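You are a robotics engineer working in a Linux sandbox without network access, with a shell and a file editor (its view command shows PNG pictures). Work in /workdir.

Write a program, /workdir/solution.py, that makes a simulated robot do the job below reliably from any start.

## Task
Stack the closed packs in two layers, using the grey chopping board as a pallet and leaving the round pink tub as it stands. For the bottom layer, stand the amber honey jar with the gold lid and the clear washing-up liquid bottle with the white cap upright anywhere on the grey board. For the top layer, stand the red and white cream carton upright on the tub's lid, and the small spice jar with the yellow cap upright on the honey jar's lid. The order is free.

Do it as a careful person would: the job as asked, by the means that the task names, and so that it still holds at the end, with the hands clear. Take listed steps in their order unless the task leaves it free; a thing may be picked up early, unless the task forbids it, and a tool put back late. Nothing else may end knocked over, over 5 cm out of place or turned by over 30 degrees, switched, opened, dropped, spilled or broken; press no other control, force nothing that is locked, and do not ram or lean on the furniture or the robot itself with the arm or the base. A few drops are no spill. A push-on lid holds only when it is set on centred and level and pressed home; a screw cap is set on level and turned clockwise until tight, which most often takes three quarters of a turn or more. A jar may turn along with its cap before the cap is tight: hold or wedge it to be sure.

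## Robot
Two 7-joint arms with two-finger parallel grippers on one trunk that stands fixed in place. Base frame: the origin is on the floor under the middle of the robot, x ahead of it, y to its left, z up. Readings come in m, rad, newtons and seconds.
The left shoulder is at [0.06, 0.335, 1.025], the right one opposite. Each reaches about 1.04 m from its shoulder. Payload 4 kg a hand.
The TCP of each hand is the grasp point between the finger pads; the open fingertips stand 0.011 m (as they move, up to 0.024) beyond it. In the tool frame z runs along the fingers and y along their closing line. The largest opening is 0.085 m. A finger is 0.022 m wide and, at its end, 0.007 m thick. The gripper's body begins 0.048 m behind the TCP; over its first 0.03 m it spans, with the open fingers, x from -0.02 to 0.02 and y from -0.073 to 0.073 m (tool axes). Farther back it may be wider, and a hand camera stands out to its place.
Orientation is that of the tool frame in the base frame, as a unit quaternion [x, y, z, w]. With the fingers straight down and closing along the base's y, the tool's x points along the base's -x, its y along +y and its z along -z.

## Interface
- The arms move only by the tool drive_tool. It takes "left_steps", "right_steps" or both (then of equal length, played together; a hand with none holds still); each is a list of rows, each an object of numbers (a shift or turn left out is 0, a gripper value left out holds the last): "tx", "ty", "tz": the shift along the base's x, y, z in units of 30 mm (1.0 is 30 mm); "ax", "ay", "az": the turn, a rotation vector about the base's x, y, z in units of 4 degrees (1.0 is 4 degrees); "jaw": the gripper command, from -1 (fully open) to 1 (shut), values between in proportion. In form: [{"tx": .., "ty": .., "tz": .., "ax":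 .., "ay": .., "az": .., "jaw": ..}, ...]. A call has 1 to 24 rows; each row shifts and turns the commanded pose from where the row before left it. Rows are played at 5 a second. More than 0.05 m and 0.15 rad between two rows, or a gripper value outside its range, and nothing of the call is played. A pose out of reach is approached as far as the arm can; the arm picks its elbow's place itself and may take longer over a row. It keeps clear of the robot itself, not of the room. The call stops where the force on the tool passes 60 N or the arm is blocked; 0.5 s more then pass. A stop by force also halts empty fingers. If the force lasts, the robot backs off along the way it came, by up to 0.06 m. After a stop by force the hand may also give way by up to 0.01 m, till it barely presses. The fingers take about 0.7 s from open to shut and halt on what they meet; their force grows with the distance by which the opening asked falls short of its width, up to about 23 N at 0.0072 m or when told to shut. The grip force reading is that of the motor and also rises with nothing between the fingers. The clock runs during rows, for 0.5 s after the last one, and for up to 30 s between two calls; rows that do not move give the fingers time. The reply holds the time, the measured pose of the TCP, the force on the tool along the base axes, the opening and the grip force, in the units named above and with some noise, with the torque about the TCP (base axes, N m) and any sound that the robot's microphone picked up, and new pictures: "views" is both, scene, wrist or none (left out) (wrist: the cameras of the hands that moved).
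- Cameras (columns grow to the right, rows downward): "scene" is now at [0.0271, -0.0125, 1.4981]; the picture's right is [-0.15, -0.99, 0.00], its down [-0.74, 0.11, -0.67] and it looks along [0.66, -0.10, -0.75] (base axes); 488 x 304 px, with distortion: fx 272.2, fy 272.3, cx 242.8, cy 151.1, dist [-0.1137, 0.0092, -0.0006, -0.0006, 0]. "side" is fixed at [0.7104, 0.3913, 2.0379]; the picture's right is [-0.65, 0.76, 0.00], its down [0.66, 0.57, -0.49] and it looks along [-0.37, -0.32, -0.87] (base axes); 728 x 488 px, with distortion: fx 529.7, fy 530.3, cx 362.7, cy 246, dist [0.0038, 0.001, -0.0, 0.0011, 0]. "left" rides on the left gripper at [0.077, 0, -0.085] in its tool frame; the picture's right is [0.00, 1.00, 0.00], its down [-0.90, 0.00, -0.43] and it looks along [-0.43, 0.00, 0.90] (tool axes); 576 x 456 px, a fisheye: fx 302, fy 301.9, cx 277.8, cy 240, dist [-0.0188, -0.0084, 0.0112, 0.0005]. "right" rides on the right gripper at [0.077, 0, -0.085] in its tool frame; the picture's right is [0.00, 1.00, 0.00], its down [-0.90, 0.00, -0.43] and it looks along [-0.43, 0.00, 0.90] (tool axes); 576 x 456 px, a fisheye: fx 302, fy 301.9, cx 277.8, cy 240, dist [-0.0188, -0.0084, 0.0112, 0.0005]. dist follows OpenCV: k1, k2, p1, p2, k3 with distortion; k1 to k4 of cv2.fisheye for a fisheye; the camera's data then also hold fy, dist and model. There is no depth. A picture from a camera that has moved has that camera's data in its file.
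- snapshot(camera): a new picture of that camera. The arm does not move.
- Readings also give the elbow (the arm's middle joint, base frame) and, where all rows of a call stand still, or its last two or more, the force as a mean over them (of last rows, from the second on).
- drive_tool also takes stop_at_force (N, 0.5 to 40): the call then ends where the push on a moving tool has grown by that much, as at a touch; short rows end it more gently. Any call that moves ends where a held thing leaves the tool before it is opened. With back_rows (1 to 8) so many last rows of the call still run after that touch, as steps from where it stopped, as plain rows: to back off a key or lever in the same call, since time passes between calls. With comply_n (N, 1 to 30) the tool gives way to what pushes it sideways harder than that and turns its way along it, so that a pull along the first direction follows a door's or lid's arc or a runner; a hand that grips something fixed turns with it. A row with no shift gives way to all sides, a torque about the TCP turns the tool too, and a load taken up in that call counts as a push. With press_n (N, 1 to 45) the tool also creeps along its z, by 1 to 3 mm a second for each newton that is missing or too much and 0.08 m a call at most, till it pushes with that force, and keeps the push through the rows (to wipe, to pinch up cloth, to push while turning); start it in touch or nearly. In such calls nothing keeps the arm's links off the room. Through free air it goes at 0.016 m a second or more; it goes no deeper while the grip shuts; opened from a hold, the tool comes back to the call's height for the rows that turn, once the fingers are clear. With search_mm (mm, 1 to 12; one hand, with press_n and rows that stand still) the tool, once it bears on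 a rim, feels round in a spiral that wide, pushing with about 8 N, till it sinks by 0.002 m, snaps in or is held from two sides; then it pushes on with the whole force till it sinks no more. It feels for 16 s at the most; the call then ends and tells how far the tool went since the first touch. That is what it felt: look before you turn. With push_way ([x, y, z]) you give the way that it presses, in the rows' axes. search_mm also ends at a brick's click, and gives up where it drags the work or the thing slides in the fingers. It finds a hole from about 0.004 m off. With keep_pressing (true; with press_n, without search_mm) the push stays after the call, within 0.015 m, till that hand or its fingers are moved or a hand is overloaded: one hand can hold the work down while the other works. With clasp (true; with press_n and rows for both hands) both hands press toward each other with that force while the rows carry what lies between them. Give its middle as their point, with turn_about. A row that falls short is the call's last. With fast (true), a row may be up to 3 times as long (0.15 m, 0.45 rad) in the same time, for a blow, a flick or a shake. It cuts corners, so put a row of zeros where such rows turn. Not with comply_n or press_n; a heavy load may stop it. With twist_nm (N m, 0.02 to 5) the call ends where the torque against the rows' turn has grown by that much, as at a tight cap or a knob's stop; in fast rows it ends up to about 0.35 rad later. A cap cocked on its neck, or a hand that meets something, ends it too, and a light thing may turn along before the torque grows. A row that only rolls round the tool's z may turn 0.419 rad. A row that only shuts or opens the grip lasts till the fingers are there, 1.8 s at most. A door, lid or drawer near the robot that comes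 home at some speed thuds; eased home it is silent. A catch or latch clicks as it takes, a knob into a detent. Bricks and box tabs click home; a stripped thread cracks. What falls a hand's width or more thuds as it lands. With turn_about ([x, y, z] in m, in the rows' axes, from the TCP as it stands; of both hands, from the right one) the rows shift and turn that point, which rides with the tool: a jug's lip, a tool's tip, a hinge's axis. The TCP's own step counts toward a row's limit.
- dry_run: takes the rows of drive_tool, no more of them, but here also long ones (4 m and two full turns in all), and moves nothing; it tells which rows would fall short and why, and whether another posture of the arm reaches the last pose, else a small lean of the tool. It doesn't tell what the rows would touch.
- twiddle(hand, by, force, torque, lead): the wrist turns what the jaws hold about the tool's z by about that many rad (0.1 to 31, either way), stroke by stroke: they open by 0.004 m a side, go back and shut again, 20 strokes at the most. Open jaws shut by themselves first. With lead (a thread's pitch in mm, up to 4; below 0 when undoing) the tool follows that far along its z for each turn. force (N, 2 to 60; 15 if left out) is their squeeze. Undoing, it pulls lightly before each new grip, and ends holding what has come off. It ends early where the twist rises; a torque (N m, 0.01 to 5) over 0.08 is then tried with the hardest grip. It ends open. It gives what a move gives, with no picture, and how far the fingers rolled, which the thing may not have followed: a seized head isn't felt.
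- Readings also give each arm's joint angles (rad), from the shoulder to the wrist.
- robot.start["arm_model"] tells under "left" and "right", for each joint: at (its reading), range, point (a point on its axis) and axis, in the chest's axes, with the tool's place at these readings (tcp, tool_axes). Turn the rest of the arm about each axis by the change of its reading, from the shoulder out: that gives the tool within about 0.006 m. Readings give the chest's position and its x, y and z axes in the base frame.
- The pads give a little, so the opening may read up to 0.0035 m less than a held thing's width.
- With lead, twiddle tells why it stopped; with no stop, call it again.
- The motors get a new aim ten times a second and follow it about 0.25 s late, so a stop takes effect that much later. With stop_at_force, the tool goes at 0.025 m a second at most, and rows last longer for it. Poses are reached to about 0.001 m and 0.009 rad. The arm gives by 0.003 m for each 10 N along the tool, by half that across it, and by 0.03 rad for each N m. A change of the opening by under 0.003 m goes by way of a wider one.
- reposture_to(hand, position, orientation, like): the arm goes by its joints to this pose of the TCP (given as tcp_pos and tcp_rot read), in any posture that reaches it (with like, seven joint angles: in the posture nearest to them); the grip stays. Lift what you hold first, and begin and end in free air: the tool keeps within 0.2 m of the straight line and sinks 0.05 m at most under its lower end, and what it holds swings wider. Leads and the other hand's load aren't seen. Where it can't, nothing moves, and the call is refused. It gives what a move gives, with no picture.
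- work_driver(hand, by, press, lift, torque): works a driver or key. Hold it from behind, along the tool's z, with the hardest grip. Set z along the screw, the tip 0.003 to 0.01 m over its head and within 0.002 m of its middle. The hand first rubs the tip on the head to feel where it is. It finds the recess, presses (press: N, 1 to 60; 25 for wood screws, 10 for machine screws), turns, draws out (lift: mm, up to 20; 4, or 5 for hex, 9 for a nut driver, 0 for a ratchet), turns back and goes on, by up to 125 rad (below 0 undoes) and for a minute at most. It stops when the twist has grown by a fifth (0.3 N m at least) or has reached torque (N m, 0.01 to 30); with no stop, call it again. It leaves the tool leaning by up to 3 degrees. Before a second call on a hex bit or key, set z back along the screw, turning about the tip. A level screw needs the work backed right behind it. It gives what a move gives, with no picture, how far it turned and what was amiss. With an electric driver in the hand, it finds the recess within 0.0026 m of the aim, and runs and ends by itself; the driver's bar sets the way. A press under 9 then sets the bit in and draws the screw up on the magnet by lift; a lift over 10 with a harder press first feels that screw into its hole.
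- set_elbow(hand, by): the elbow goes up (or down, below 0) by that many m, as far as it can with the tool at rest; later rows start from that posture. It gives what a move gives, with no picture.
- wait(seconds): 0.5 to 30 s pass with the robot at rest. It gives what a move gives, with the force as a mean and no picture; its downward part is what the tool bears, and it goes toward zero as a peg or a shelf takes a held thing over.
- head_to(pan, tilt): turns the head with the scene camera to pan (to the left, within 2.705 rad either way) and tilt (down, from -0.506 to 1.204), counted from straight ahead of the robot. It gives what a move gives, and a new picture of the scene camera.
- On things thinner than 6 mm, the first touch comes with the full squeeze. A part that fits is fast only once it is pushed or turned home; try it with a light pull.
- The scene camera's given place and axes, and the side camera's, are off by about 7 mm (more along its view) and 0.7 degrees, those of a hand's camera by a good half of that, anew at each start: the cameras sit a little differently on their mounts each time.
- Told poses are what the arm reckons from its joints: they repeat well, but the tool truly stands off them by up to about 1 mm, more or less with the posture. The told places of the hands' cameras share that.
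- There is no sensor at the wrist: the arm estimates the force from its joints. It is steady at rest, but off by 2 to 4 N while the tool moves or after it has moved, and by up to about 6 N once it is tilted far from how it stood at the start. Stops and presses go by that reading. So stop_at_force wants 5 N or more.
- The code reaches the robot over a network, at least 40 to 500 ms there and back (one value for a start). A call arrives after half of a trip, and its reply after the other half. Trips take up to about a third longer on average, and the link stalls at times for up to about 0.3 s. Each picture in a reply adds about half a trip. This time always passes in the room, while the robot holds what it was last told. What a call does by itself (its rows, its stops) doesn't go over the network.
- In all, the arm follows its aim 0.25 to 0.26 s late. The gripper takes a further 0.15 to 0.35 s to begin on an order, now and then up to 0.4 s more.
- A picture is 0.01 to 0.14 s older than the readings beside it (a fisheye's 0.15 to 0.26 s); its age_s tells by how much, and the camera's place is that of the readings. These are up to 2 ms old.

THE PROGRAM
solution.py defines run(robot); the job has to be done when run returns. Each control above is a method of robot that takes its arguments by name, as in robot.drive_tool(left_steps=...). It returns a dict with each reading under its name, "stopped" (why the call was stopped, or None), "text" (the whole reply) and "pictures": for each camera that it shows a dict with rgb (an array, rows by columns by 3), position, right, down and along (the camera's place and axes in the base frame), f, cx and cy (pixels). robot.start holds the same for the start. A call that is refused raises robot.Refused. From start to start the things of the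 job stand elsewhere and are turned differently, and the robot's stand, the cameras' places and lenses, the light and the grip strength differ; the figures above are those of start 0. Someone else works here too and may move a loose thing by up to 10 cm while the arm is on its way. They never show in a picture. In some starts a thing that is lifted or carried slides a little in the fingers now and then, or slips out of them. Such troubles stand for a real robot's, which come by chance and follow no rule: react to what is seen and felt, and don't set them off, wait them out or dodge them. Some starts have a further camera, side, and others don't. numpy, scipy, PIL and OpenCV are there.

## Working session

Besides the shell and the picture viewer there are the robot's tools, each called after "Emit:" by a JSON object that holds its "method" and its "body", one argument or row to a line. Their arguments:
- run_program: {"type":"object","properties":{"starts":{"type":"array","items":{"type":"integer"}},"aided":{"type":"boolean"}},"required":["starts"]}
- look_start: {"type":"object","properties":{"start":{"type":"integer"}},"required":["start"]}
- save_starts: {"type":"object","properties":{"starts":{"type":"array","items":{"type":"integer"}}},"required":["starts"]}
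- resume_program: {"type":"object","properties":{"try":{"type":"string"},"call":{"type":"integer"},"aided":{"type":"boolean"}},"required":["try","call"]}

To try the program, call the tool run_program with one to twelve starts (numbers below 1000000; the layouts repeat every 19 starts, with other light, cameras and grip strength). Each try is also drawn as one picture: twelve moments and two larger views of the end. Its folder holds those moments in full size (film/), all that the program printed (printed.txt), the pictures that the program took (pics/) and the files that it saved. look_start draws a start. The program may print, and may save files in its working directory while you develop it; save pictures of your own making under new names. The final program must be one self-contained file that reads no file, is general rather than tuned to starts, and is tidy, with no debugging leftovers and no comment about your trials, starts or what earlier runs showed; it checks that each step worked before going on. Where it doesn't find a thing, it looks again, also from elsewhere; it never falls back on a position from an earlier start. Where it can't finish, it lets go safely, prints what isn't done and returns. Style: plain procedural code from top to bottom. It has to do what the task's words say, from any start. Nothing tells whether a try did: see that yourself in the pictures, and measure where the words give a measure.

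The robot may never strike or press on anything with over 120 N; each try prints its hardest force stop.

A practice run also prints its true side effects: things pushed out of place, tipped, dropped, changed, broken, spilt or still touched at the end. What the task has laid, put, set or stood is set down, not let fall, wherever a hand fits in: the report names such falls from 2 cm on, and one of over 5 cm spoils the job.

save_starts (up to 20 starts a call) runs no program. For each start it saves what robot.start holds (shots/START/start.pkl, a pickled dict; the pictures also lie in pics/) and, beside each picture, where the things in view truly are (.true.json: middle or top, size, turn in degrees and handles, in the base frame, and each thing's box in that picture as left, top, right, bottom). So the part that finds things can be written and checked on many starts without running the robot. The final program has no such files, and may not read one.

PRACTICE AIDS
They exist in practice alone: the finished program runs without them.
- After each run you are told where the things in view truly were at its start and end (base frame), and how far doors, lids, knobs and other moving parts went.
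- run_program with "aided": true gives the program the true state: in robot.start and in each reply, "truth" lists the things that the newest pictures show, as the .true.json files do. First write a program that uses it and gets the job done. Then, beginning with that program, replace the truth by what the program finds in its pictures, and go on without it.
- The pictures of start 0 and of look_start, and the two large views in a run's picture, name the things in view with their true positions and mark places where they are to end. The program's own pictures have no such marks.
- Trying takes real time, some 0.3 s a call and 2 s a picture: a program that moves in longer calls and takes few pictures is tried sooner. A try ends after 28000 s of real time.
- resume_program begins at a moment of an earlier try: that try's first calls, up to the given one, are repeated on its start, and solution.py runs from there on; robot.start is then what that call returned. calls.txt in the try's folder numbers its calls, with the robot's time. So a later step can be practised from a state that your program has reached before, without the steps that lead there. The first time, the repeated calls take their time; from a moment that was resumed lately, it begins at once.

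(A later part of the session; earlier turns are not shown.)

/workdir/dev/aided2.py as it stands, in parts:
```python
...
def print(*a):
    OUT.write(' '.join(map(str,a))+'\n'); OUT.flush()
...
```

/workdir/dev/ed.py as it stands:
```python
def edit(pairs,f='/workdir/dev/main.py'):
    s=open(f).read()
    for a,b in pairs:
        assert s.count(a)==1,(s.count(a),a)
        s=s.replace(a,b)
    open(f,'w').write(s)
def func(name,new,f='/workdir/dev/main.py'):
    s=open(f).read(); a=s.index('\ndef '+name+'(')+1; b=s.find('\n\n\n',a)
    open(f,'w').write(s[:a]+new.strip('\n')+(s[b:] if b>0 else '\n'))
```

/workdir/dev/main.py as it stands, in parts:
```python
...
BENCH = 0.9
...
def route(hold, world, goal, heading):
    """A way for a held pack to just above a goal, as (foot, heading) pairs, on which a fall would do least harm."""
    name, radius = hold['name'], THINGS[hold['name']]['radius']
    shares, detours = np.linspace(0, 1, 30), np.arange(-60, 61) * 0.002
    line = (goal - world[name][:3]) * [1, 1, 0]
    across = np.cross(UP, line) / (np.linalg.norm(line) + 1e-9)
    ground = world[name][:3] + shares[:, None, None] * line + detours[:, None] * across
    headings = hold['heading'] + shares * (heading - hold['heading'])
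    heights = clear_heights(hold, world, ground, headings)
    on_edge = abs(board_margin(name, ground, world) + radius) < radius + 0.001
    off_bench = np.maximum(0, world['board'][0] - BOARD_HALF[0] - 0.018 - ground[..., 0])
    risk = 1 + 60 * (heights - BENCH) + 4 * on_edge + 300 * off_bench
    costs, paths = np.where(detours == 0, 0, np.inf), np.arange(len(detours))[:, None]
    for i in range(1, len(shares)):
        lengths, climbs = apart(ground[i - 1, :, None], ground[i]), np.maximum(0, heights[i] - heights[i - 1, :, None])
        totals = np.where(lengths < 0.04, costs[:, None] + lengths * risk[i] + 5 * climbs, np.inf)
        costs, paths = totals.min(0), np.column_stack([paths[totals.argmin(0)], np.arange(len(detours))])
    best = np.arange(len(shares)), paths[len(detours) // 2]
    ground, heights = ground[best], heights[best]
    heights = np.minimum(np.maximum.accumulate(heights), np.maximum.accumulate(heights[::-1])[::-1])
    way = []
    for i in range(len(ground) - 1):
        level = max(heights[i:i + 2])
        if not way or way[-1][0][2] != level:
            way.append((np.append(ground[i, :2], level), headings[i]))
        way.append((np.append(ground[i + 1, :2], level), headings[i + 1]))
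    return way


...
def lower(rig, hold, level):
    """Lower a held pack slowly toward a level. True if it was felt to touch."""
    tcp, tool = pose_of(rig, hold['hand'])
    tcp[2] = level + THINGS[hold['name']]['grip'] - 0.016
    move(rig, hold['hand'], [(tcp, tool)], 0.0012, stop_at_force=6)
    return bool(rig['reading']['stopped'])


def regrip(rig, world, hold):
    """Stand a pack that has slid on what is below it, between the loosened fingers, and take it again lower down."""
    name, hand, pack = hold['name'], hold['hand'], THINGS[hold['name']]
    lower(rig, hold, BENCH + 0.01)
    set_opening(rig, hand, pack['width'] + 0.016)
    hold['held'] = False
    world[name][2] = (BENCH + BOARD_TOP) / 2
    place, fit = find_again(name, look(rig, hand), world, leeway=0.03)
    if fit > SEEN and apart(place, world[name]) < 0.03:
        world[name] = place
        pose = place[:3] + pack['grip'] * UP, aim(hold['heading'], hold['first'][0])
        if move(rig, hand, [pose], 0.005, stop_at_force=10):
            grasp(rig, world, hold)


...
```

```bash
cd /workdir/dev && export OMP_NUM_THREADS=1 OPENBLAS_NUM_THREADS=1; (python t21.py 1.15 0 017 > /tmp/o1 2>&1 &); python t21.py 1.0 0 017 > /tmp/o2 2>&1; sleep 15; cut -c10- /tmp/o2; echo; cut -c10- /tmp/o1
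```

```text
75 0 tub 0.63/0.18 car 0.52/0.00 bot 0.57/0.26 FP[0.5  0.32] hon 0.53/0.09 spi 0.53/0.00
76 0 tub 0.68/0.19 car 0.57/0.02 bot 0.63/0.24 hon 0.47/0.09 spi 0.55/0.18
81 0 tub 0.72/0.11 car 0.43/0.00 bot 0.45/0.19 hon 0.57/0.00 spi 0.56/0.00
82 0 tub 0.68/0.08 car 0.48/0.01 bot 0.60/0.18 hon 0.47/0.05 spi 0.53/0.00
83 0 tub 0.71/0.12 car 0.51/0.03 bot 0.52/0.18 hon 0.43/0.09 spi 0.44/0.00
84 0 tub 0.69/0.08 car 0.49/0.00 bot 0.62/0.17 hon 0.50/0.09 spi 0.60/0.15
85 0 tub 0.63/0.17 car 0.48/0.02 bot 0.64/0.21 hon 0.50/0.11 spi 0.51/0.16
86 0 tub 0.72/0.13 car 0.49/0.00 bot 0.70/0.16 hon 0.53/0.15 spi 0.58/0.00
87 0 tub 0.70/0.10 car 0.52/0.02 bot 0.67/0.22 hon 0.55/0.09 spi 0.65/0.12
88 0 tub 0.68/0.13 car 0.53/0.00 bot 0.66/0.19 hon 0.56/0.08 spi 0.58/0.00
89 0 tub 0.62/0.08 car 0.49/0.02 bot 0.55/0.12 hon 0.53/0.08 spi 0.62/0.00
90 0 tub 0.65/0.12 car 0.49/0.01 bot 0.59/0.14 hon 0.57/0.08 spi 0.63/0.15

75 0 tub 0.64/0.20 car 0.52/0.03 bot 0.55/0.14 hon 0.51/0.08 spi 0.48/0.00
76 0 tub 0.70/0.20 car 0.55/0.05 bot 0.61/0.21 hon 0.46/0.09 spi 0.51/0.15
81 0 tub 0.74/0.11 car 0.45/0.03 bot 0.41/0.17 hon 0.56/0.08 spi 0.51/0.00
82 0 tub 0.62/0.09 car 0.18/0.03 bot 0.53/0.19 hon 0.36/0.09 spi 0.41/0.00
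83 0 tub 0.59/0.14 car 0.47/0.02 bot 0.46/0.14 hon 0.39/0.12 spi 0.29/0.13
84 0 tub 0.71/0.09 car 0.48/0.05 bot 0.59/0.19 hon 0.49/0.14 spi 0.56/0.12
85 0 tub 0.60/0.18 car 0.22/0.02 bot 0.50/0.21 hon 0.49/0.10 spi 0.46/0.13
86 0 tub 0.73/0.13 car 0.43/0.00 bot 0.67/0.17 hon 0.51/0.13 spi 0.55/0.00
87 0 tub 0.69/0.09 car 0.50/0.02 bot 0.64/0.20 hon 0.53/0.08 spi 0.61/0.00
88 0 tub 0.69/0.13 car 0.52/0.00 bot 0.64/0.19 hon 0.55/0.07 spi 0.56/0.00
89 0 tub 0.64/0.07 car 0.49/0.05 bot 0.54/0.13 hon 0.51/0.14 spi 0.53/0.00
```

```bash
cd /workdir/dev && cat > /tmp/e.py <<'EOF'
import sys; sys.path.insert(0,'/workdir/dev')
from ed import *
edit([
('''    lower(rig, hold, BENCH + 0.01)
''','''    print(f'The {name} has slid in the fingers; standing it down to grip it again.')
    lower(rig, hold, BENCH + 0.01)
'''),
('''    costs, paths = np.where(detours == 0''','''    # For each detour, the cheapest path from the start is grown by one share at a time.
    costs, paths = np.where(detours == 0'''),
])
EOF
python /tmp/e.py; awk 'length > 120 {print FNR": "length}' main.py; python - <<'EOF'
import ast,collections
src=open('/workdir/dev/main.py').read(); t=ast.parse(src)
loads=collections.Counter(n.id for n in ast.walk(t) if isinstance(n,ast.Name) and isinstance(n.ctx,ast.Load))
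for n in t.body:
    if isinstance(n,ast.FunctionDef):
        if not loads[n.name] and n.name!='run': print('unused func',n.name)
        L={m.id for m in ast.walk(n) if isinstance(m,ast.Name) and isinstance(m.ctx,ast.Load)}
        S={m.id for m in ast.walk(n) if isinstance(m,ast.Name) and isinstance(m.ctx,ast.Store)}|{a.arg for a in n.args.args}
        if S-L-{'_'}: print(n.name,'unused',S-L-{'_'})
    if isinstance(n,ast.Assign) and not loads[n.targets[0].id]: print('unused const',n.targets[0].id)
print(len(src.split('\n')),'lines')
EOF
grep -n -i "open(\|pickle\|truth\|trial\|start [0-9]" main.py; cp main.py main_018.py; cp main.py ../solution.py; python -m py_compile ../solution.py
```

```text
875 lines
```

Emit:
{"method": "run_program", "body": {
  "starts": [91,92,93,94,95,96,97,98,99,100,101,102]
}}

```text
start 91: the program ran to its end; ended at 380 s after 241 calls; force stops 0; side effects: none; picture: runs/018_start91/film.png
truly, at the start (base frame, m): bottle of washing-up liquid middle [0.758, 0.056, 1.006], turned -78.0 degrees; jar of honey middle [0.528, -0.364, 0.964], turned -144.0 degrees; single cream carton middle [0.512, -0.169, 0.974], turned 86.0 degrees; lid middle [0.62, 0.12, 1.009], turned -90.0 degrees; spice jar middle [0.556, 0.326, 0.95], turned 6.0 degrees; lid middle [0.512, -0.169, 1.039], turned 86.0 degrees; lid middle [0.556, 0.326, 0.994], turned 6.0 degrees; lid middle [0.528, -0.364, 1.017], turned -144.0 degrees; tub of beetroot dip middle [0.62, 0.12, 0.959], turned -90.0 degrees; grey chopping board middle [0.62, 0.065, 0.904], turned -90.0 degrees; lid middle [0.758, 0.056, 1.107], turned -78.0 degrees; second board on the long bench middle [0.587, -0.25, 0.904], turned -90.0 degrees
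truly, at the end (base frame, m): bottle of washing-up liquid middle [0.669, -0.001, 1.014], turned -85.0 degrees; grey chopping board top [0.62, 0.065, 0.908], turned -90.0 degrees; jar of honey middle [0.565, -0.021, 0.964], turned -103.0 degrees; single cream carton middle [0.626, 0.123, 1.08], turned 129.0 degrees; lid middle [0.62, 0.12, 1.009], turned -90.0 degrees; spice jar middle [0.564, -0.021, 1.074], turned -22.0 degrees; lid middle [0.626, 0.123, 1.145], turned 129.0 degrees; lid middle [0.564, -0.021, 1.119], turned -22.0 degrees
The honey has slid in the fingers; standing it down to grip it again.
The spice has slid in the fingers; standing it down to grip it again.
The spice has slid in the fingers; standing it down to grip it again.
All four packs stand in place.

start 92: the program ran to its end; ended at 341 s after 211 calls; force stops 0; side effects: none; picture: runs/018_start92/film.png
truly, at the start (base frame, m): bottle of washing-up liquid middle [0.839, 0.026, 1.006], turned 75.0 degrees; grey chopping board top [0.67, 0.065, 0.908], turned -90.0 degrees; jar of honey middle [0.59, -0.347, 0.964], turned -42.0 degrees; single cream carton middle [0.586, -0.191, 0.974], turned -54.0 degrees; lid middle [0.67, 0.12, 1.009], turned -90.0 degrees; spice jar middle [0.579, 0.336, 0.95], turned -95.0 degrees; lid middle [0.586, -0.191, 1.039], turned -54.0 degrees; lid middle [0.59, -0.347, 1.017], turned -42.0 degrees; lid middle [0.579, 0.336, 0.994], turned -95.0 degrees; tub of beetroot dip middle [0.67, 0.12, 0.959], turned -90.0 degrees; second board on the long bench middle [0.637, -0.25, 0.904], turned -90.0 degrees
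truly, at the end (base frame, m): bottle of washing-up liquid middle [0.717, -0.001, 1.014], turned 70.0 degrees; grey chopping board top [0.67, 0.065, 0.908], turned -90.0 degrees; jar of honey middle [0.614, -0.022, 0.964], turned -11.0 degrees; single cream carton middle [0.67, 0.121, 1.08], turned -19.0 degrees; lid middle [0.67, 0.12, 1.009], turned -90.0 degrees; spice jar middle [0.613, -0.021, 1.074], turned -129.0 degrees; lid middle [0.67, 0.121, 1.145], turned -19.0 degrees; lid middle [0.613, -0.021, 1.119], turned -129.0 degrees
All four packs stand in place.

start 93: the program ran to its end; ended at 354 s after 229 calls; force stops 0; side effects: none; picture: runs/018_start93/film.png
truly, at the start (base frame, m): bottle of washing-up liquid middle [0.78, 0.074, 1.006], turned -28.0 degrees; grey chopping board top [0.62, 0.065, 0.908], turned -90.0 degrees; jar of honey middle [0.567, -0.368, 0.964], turned -161.0 degrees; single cream carton middle [0.553, -0.145, 0.974], turned 126.0 degrees; lid middle [0.62, 0.12, 1.009], turned -90.0 degrees; spice jar middle [0.497, 0.309, 0.95], turned -82.0 degrees; lid middle [0.553, -0.145, 1.039], turned 126.0 degrees; lid middle [0.497, 0.309, 0.994], turned -82.0 degrees; lid middle [0.567, -0.368, 1.017], turned -161.0 degrees; tub of beetroot dip middle [0.62, 0.12, 0.959], turned -90.0 degrees; second board on the long bench middle [0.587, -0.25, 0.904], turned -90.0 degrees; grey chopping board middle [0.62, 0.065, 0.904], turned -90.0 degrees; lid middle [0.78, 0.074, 1.107], turned -28.0 degrees
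truly, at the end (base frame, m): bottle of washing-up liquid middle [0.667, -0.003, 1.014], turned -32.0 degrees; grey chopping board top [0.62, 0.065, 0.908], turned -90.0 degrees; jar of honey middle [0.563, -0.024, 0.964], turned -130.0 degrees; single cream carton middle [0.62, 0.12, 1.08], turned 158.0 degrees; lid middle [0.62, 0.12, 1.009], turned -90.0 degrees; spice jar middle [0.563, -0.023, 1.074], turned -104.0 degrees; lid middle [0.62, 0.12, 1.145], turned 158.0 degrees; lid middle [0.563, -0.023, 1.119], turned -104.0 degrees
The carton has slid in the fingers; standing it down to grip it again.
The honey has slid in the fingers; standing it down to grip it again.
All four packs stand in place.

start 94: the program ran to its end; ended at 329 s after 214 calls; force stops 0; side effects: none; picture: runs/018_start94/film.png
truly, at the start (base frame, m): bottle of washing-up liquid middle [0.834, 0.004, 1.006], turned 144.0 degrees; jar of honey middle [0.595, -0.42, 0.964], turned -22.0 degrees; single cream carton middle [0.587, -0.209, 0.974], turned 55.0 degrees; lid middle [0.67, 0.07, 1.009], turned -90.0 degrees; spice jar middle [0.576, 0.259, 0.95], turned 112.0 degrees; lid middle [0.587, -0.209, 1.039], turned 55.0 degrees; lid middle [0.576, 0.259, 0.994], turned 112.0 degrees; lid middle [0.595, -0.42, 1.017], turned -22.0 degrees; tub of beetroot dip middle [0.67, 0.07, 0.959], turned -90.0 degrees; grey chopping board middle [0.67, 0.015, 0.904], turned -90.0 degrees
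truly, at the end (base frame, m): bottle of washing-up liquid middle [0.718, -0.052, 1.014], turned 137.0 degrees; jar of honey middle [0.614, -0.071, 0.964], turned 12.0 degrees; single cream carton middle [0.67, 0.07, 1.08], turned 67.0 degrees; lid middle [0.67, 0.07, 1.009], turned -90.0 degrees; spice jar middle [0.614, -0.071, 1.074], turned 73.0 degrees; lid middle [0.614, -0.071, 1.119], turned 73.0 degrees; lid middle [0.67, 0.07, 1.145], turned 67.0 degrees
All four packs stand in place.

start 95: the program ran to its end; ended at 337 s after 206 calls; force stops 0; side effects: none; picture: runs/018_start95/film.png
truly, at the start (base frame, m): bottle of washing-up liquid middle [0.754, 0.097, 1.006], turned -83.0 degrees; grey chopping board top [0.57, 0.065, 0.908], turned -90.0 degrees; jar of honey middle [0.49, -0.374, 0.964], turned -129.0 degrees; single cream carton middle [0.489, -0.137, 0.974], turned 5.0 degrees; lid middle [0.57, 0.12, 1.009], turned -90.0 degrees; spice jar middle [0.516, 0.247, 0.95], turned 179.0 degrees; lid middle [0.489, -0.137, 1.039], turned 5.0 degrees; lid middle [0.516, 0.247, 0.994], turned 179.0 degrees; lid middle [0.49, -0.374, 1.017], turned -129.0 degrees; tub of beetroot dip middle [0.57, 0.12, 0.959], turned -90.0 degrees; second board on the long bench middle [0.537, -0.25, 0.904], turned -90.0 degrees; grey chopping board middle [0.57, 0.065, 0.904], turned -90.0 degrees; far kitchen roll middle [0.699, 0.276, 1.035], turned 60.0 degrees; lid middle [0.754, 0.097, 1.107], turned -83.0 degrees
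truly, at the end (base frame, m): bottle of washing-up liquid middle [0.617, -0.003, 1.014], turned -101.0 degrees; jar of honey middle [0.513, -0.023, 0.964], turned -84.0 degrees; single cream carton middle [0.571, 0.119, 1.08], turned 42.0 degrees; lid middle [0.57, 0.12, 1.009], turned -90.0 degrees; spice jar middle [0.513, -0.023, 1.074], turned 177.0 degrees; lid middle [0.571, 0.119, 1.145], turned 42.0 degrees; lid middle [0.513, -0.023, 1.119], turned 177.0 degrees; far kitchen roll middle [0.699, 0.276, 1.035], turned 60.0 degrees; lid middle [0.617, -0.003, 1.115], turned -101.0 degrees; lid middle [0.513, -0.023, 1.017], turned -84.0 degrees
All four packs stand in place.

start 96: the program ran to its end; ended at 398 s after 212 calls; force stops 0; side effects: none; picture: runs/018_start96/film.png
truly, at the start (base frame, m): bottle of washing-up liquid middle [0.904, 0.075, 1.006], turned 73.0 degrees; grey chopping board top [0.67, 0.115, 0.908], turned -90.0 degrees; jar of honey middle [0.665, -0.32, 0.964], turned 4.0 degrees; single cream carton middle [0.59, -0.128, 0.974], turned 102.0 degrees; lid middle [0.67, 0.17, 1.009], turned -90.0 degrees; spice jar middle [0.565, 0.301, 0.95], turned 39.0 degrees; lid middle [0.59, -0.128, 1.039], turned 102.0 degrees; lid middle [0.565, 0.301, 0.994], turned 39.0 degrees; lid middle [0.665, -0.32, 1.017], turned 4.0 degrees; second board on the long bench middle [0.637, -0.2, 0.904], turned -90.0 degrees; tub of beetroot dip middle [0.67, 0.17, 0.959], turned -90.0 degrees
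truly, at the end (base frame, m): bottle of washing-up liquid middle [0.718, 0.049, 1.014], turned 67.0 degrees; grey chopping board top [0.67, 0.115, 0.908], turned -90.0 degrees; jar of honey middle [0.613, 0.027, 0.964], turned 36.0 degrees; single cream carton middle [0.671, 0.171, 1.08], turned 125.0 degrees; lid middle [0.67, 0.17, 1.009], turned -90.0 degrees; spice jar middle [0.613, 0.027, 1.074], turned 13.0 degrees; lid middle [0.671, 0.171, 1.145], turned 125.0 degrees; lid middle [0.613, 0.027, 1.119], turned 13.0 degrees
All four packs stand in place.

start 97: the program ran to its end; ended at 330 s after 203 calls; force stops 0; side effects: none; picture: runs/018_start97/film.png
truly, at the start (base frame, m): bottle of washing-up liquid middle [0.847, 0.029, 1.006], turned -22.0 degrees; jar of honey middle [0.568, -0.308, 0.964], turned -97.0 degrees; single cream carton middle [0.604, -0.191, 0.974], turned -68.0 degrees; lid middle [0.67, 0.12, 1.009], turned -90.0 degrees; spice jar middle [0.574, 0.238, 0.95], turned -99.0 degrees; lid middle [0.574, 0.238, 0.994], turned -99.0 degrees; lid middle [0.604, -0.191, 1.039], turned -68.0 degrees; lid middle [0.568, -0.308, 1.017], turned -97.0 degrees; tub of beetroot dip middle [0.67, 0.12, 0.959], turned -90.0 degrees; grey chopping board middle [0.67, 0.065, 0.904], turned -90.0 degrees
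truly, at the end (base frame, m): bottle of washing-up liquid middle [0.717, -0.004, 1.014], turned -26.0 degrees; jar of honey middle [0.615, -0.023, 0.964], turned -71.0 degrees; single cream carton middle [0.67, 0.121, 1.08], turned -53.0 degrees; lid middle [0.67, 0.12, 1.009], turned -90.0 degrees; spice jar middle [0.614, -0.022, 1.074], turned -120.0 degrees; lid middle [0.67, 0.121, 1.145], turned -53.0 degrees; lid middle [0.614, -0.022, 1.119], turned -120.0 degrees
All four packs stand in place.

start 98: the program ran to its end; ended at 347 s after 214 calls; force stops 0; side effects: none; picture: runs/018_start98/film.png
truly, at the start (base frame, m): bottle of washing-up liquid middle [0.82, 0.049, 1.006], turned -25.0 degrees; jar of honey middle [0.599, -0.319, 0.964], turned -115.0 degrees; single cream carton middle [0.58, -0.225, 0.974], turned -88.0 degrees; lid middle [0.67, 0.12, 1.009], turned -90.0 degrees; spice jar middle [0.618, 0.262, 0.95], turned 142.0 degrees; lid middle [0.58, -0.225, 1.039], turned -88.0 degrees; lid middle [0.599, -0.319, 1.017], turned -115.0 degrees; lid middle [0.618, 0.262, 0.994], turned 142.0 degrees; tub of beetroot dip middle [0.67, 0.12, 0.959], turned -90.0 degrees; second board on the long bench middle [0.637, -0.25, 0.904], turned -90.0 degrees
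truly, at the end (base frame, m): bottle of washing-up liquid middle [0.717, -0.005, 1.014], turned -37.0 degrees; jar of honey middle [0.613, -0.021, 0.964], turned -87.0 degrees; single cream carton middle [0.671, 0.118, 1.08], turned -20.0 degrees; lid middle [0.67, 0.12, 1.009], turned -90.0 degrees; spice jar middle [0.613, -0.022, 1.074], turned 127.0 degrees; lid middle [0.671, 0.118, 1.145], turned -20.0 degrees; lid middle [0.613, -0.022, 1.119], turned 127.0 degrees
All four packs stand in place.

start 99: the program ran to its end; ended at 383 s after 214 calls; force stops 0; side effects: none; picture: runs/018_start99/film.png
truly, at the start (base frame, m): bottle of washing-up liquid middle [0.726, 0.084, 1.006], turned 138.0 degrees; grey chopping board top [0.57, 0.065, 0.908], turned -90.0 degrees; jar of honey middle [0.508, -0.341, 0.964], turned 102.0 degrees; single cream carton middle [0.484, -0.192, 0.974], turned 146.0 degrees; lid middle [0.57, 0.12, 1.009], turned -90.0 degrees; spice jar middle [0.51, 0.316, 0.95], turned -2.0 degrees; lid middle [0.484, -0.192, 1.039], turned 146.0 degrees; lid middle [0.508, -0.341, 1.017], turned 102.0 degrees; lid middle [0.51, 0.316, 0.994], turned -2.0 degrees; far board on the long bench middle [0.55, 0.53, 0.904], turned -90.0 degrees; second board on the long bench middle [0.537, -0.25, 0.904], turned -90.0 degrees
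truly, at the end (base frame, m): bottle of washing-up liquid middle [0.619, -0.002, 1.014], turned 132.0 degrees; jar of honey middle [0.516, -0.021, 0.964], turned 138.0 degrees; single cream carton middle [0.57, 0.12, 1.08], turned 157.0 degrees; lid middle [0.57, 0.12, 1.009], turned -90.0 degrees; spice jar middle [0.515, -0.021, 1.074], turned -37.0 degrees; lid middle [0.57, 0.12, 1.145], turned 157.0 degrees; lid middle [0.515, -0.021, 1.119], turned -37.0 degrees; far kitchen roll middle [0.699, 0.276, 1.035], turned 60.0 degrees; lid middle [0.619, -0.002, 1.115], turned 132.0 degrees; lid middle [0.516, -0.021, 1.017], turned 138.0 degrees
All four packs stand in place.

start 100: the program ran to its end; ended at 374 s after 208 calls; force stops 0; side effects: none; picture: runs/018_start100/film.png
truly, at the start (base frame, m): bottle of washing-up liquid middle [0.891, 0.079, 1.006], turned -140.0 degrees; grey chopping board top [0.67, 0.115, 0.908], turned -90.0 degrees; jar of honey middle [0.587, -0.223, 0.964], turned -154.0 degrees; single cream carton middle [0.588, -0.121, 0.974], turned -99.0 degrees; lid middle [0.67, 0.17, 1.009], turned -90.0 degrees; spice jar middle [0.6, 0.342, 0.95], turned 75.0 degrees; lid middle [0.588, -0.121, 1.039], turned -99.0 degrees; lid middle [0.587, -0.223, 1.017], turned -154.0 degrees; lid middle [0.6, 0.342, 0.994], turned 75.0 degrees; second board on the long bench middle [0.637, -0.2, 0.904], turned -90.0 degrees; tub of beetroot dip middle [0.67, 0.17, 0.959], turned -90.0 degrees
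truly, at the end (base frame, m): bottle of washing-up liquid middle [0.717, 0.047, 1.014], turned -147.0 degrees; grey chopping board top [0.67, 0.115, 0.908], turned -90.0 degrees; jar of honey middle [0.614, 0.029, 0.964], turned -132.0 degrees; single cream carton middle [0.67, 0.169, 1.08], turned -104.0 degrees; lid middle [0.67, 0.17, 1.009], turned -90.0 degrees; spice jar middle [0.617, 0.028, 1.074], turned 45.0 degrees; lid middle [0.67, 0.169, 1.145], turned -104.0 degrees; lid middle [0.617, 0.028, 1.119], turned 45.0 degrees
All four packs stand in place.

start 101: the program ran to its end; ended at 340 s after 205 calls; force stops 0; side effects: none; picture: runs/018_start101/film.png
truly, at the start (base frame, m): bottle of washing-up liquid middle [0.784, 0.073, 1.006], turned 164.0 degrees; grey chopping board top [0.62, 0.115, 0.908], turned -90.0 degrees; jar of honey middle [0.541, -0.277, 0.964], turned 64.0 degrees; single cream carton middle [0.561, -0.085, 0.974], turned 106.0 degrees; lid middle [0.62, 0.17, 1.009], turned -90.0 degrees; spice jar middle [0.501, 0.386, 0.95], turned 5.0 degrees; lid middle [0.561, -0.085, 1.039], turned 106.0 degrees; lid middle [0.541, -0.277, 1.017], turned 64.0 degrees; lid middle [0.501, 0.386, 0.994], turned 5.0 degrees; second board on the long bench middle [0.587, -0.2, 0.904], turned -90.0 degrees; tub of beetroot dip middle [0.62, 0.17, 0.959], turned -90.0 degrees; grey chopping board middle [0.62, 0.115, 0.904], turned -90.0 degrees
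truly, at the end (base frame, m): bottle of washing-up liquid middle [0.667, 0.048, 1.014], turned 154.0 degrees; grey chopping board top [0.62, 0.115, 0.908], turned -90.0 degrees; jar of honey middle [0.566, 0.03, 0.964], turned 93.0 degrees; single cream carton middle [0.621, 0.17, 1.08], turned 128.0 degrees; lid middle [0.62, 0.17, 1.009], turned -90.0 degrees; spice jar middle [0.566, 0.031, 1.074], turned -22.0 degrees; lid middle [0.621, 0.17, 1.145], turned 128.0 degrees; lid middle [0.566, 0.031, 1.119], turned -22.0 degrees; lid middle [0.667, 0.048, 1.115], turned 154.0 degrees
All four packs stand in place.

start 102: the program ran to its end; ended at 340 s after 212 calls; force stops 0; side effects: none; picture: runs/018_start102/film.png
truly, at the start (base frame, m): bottle of washing-up liquid middle [0.772, 0.073, 1.006], turned -137.0 degrees; grey chopping board top [0.62, 0.065, 0.908], turned -90.0 degrees; jar of honey middle [0.547, -0.382, 0.964], turned -9.0 degrees; single cream carton middle [0.569, -0.221, 0.974], turned 176.0 degrees; lid middle [0.62, 0.12, 1.009], turned -90.0 degrees; spice jar middle [0.521, 0.274, 0.95], turned -3.0 degrees; lid middle [0.569, -0.221, 1.039], turned 176.0 degrees; lid middle [0.521, 0.274, 0.994], turned -3.0 degrees; lid middle [0.547, -0.382, 1.017], turned -9.0 degrees; tub of beetroot dip middle [0.62, 0.12, 0.959], turned -90.0 degrees; second board on the long bench middle [0.587, -0.25, 0.904], turned -90.0 degrees; grey chopping board middle [0.62, 0.065, 0.904], turned -90.0 degrees; lid middle [0.772, 0.073, 1.107], turned -137.0 degrees
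truly, at the end (base frame, m): bottle of washing-up liquid middle [0.667, -0.003, 1.014], turned -134.0 degrees; grey chopping board top [0.62, 0.065, 0.908], turned -90.0 degrees; jar of honey middle [0.561, -0.025, 0.964], turned 20.0 degrees; single cream carton middle [0.62, 0.121, 1.08], turned -142.0 degrees; lid middle [0.62, 0.12, 1.009], turned -90.0 degrees; spice jar middle [0.561, -0.024, 1.074], turned -31.0 degrees; lid middle [0.62, 0.121, 1.145], turned -142.0 degrees; lid middle [0.561, -0.024, 1.119], turned -31.0 degrees
All four packs stand in place.
```

```bash
cd /workdir; cmp solution.py dev/main.py && echo same
```

```text
same
```

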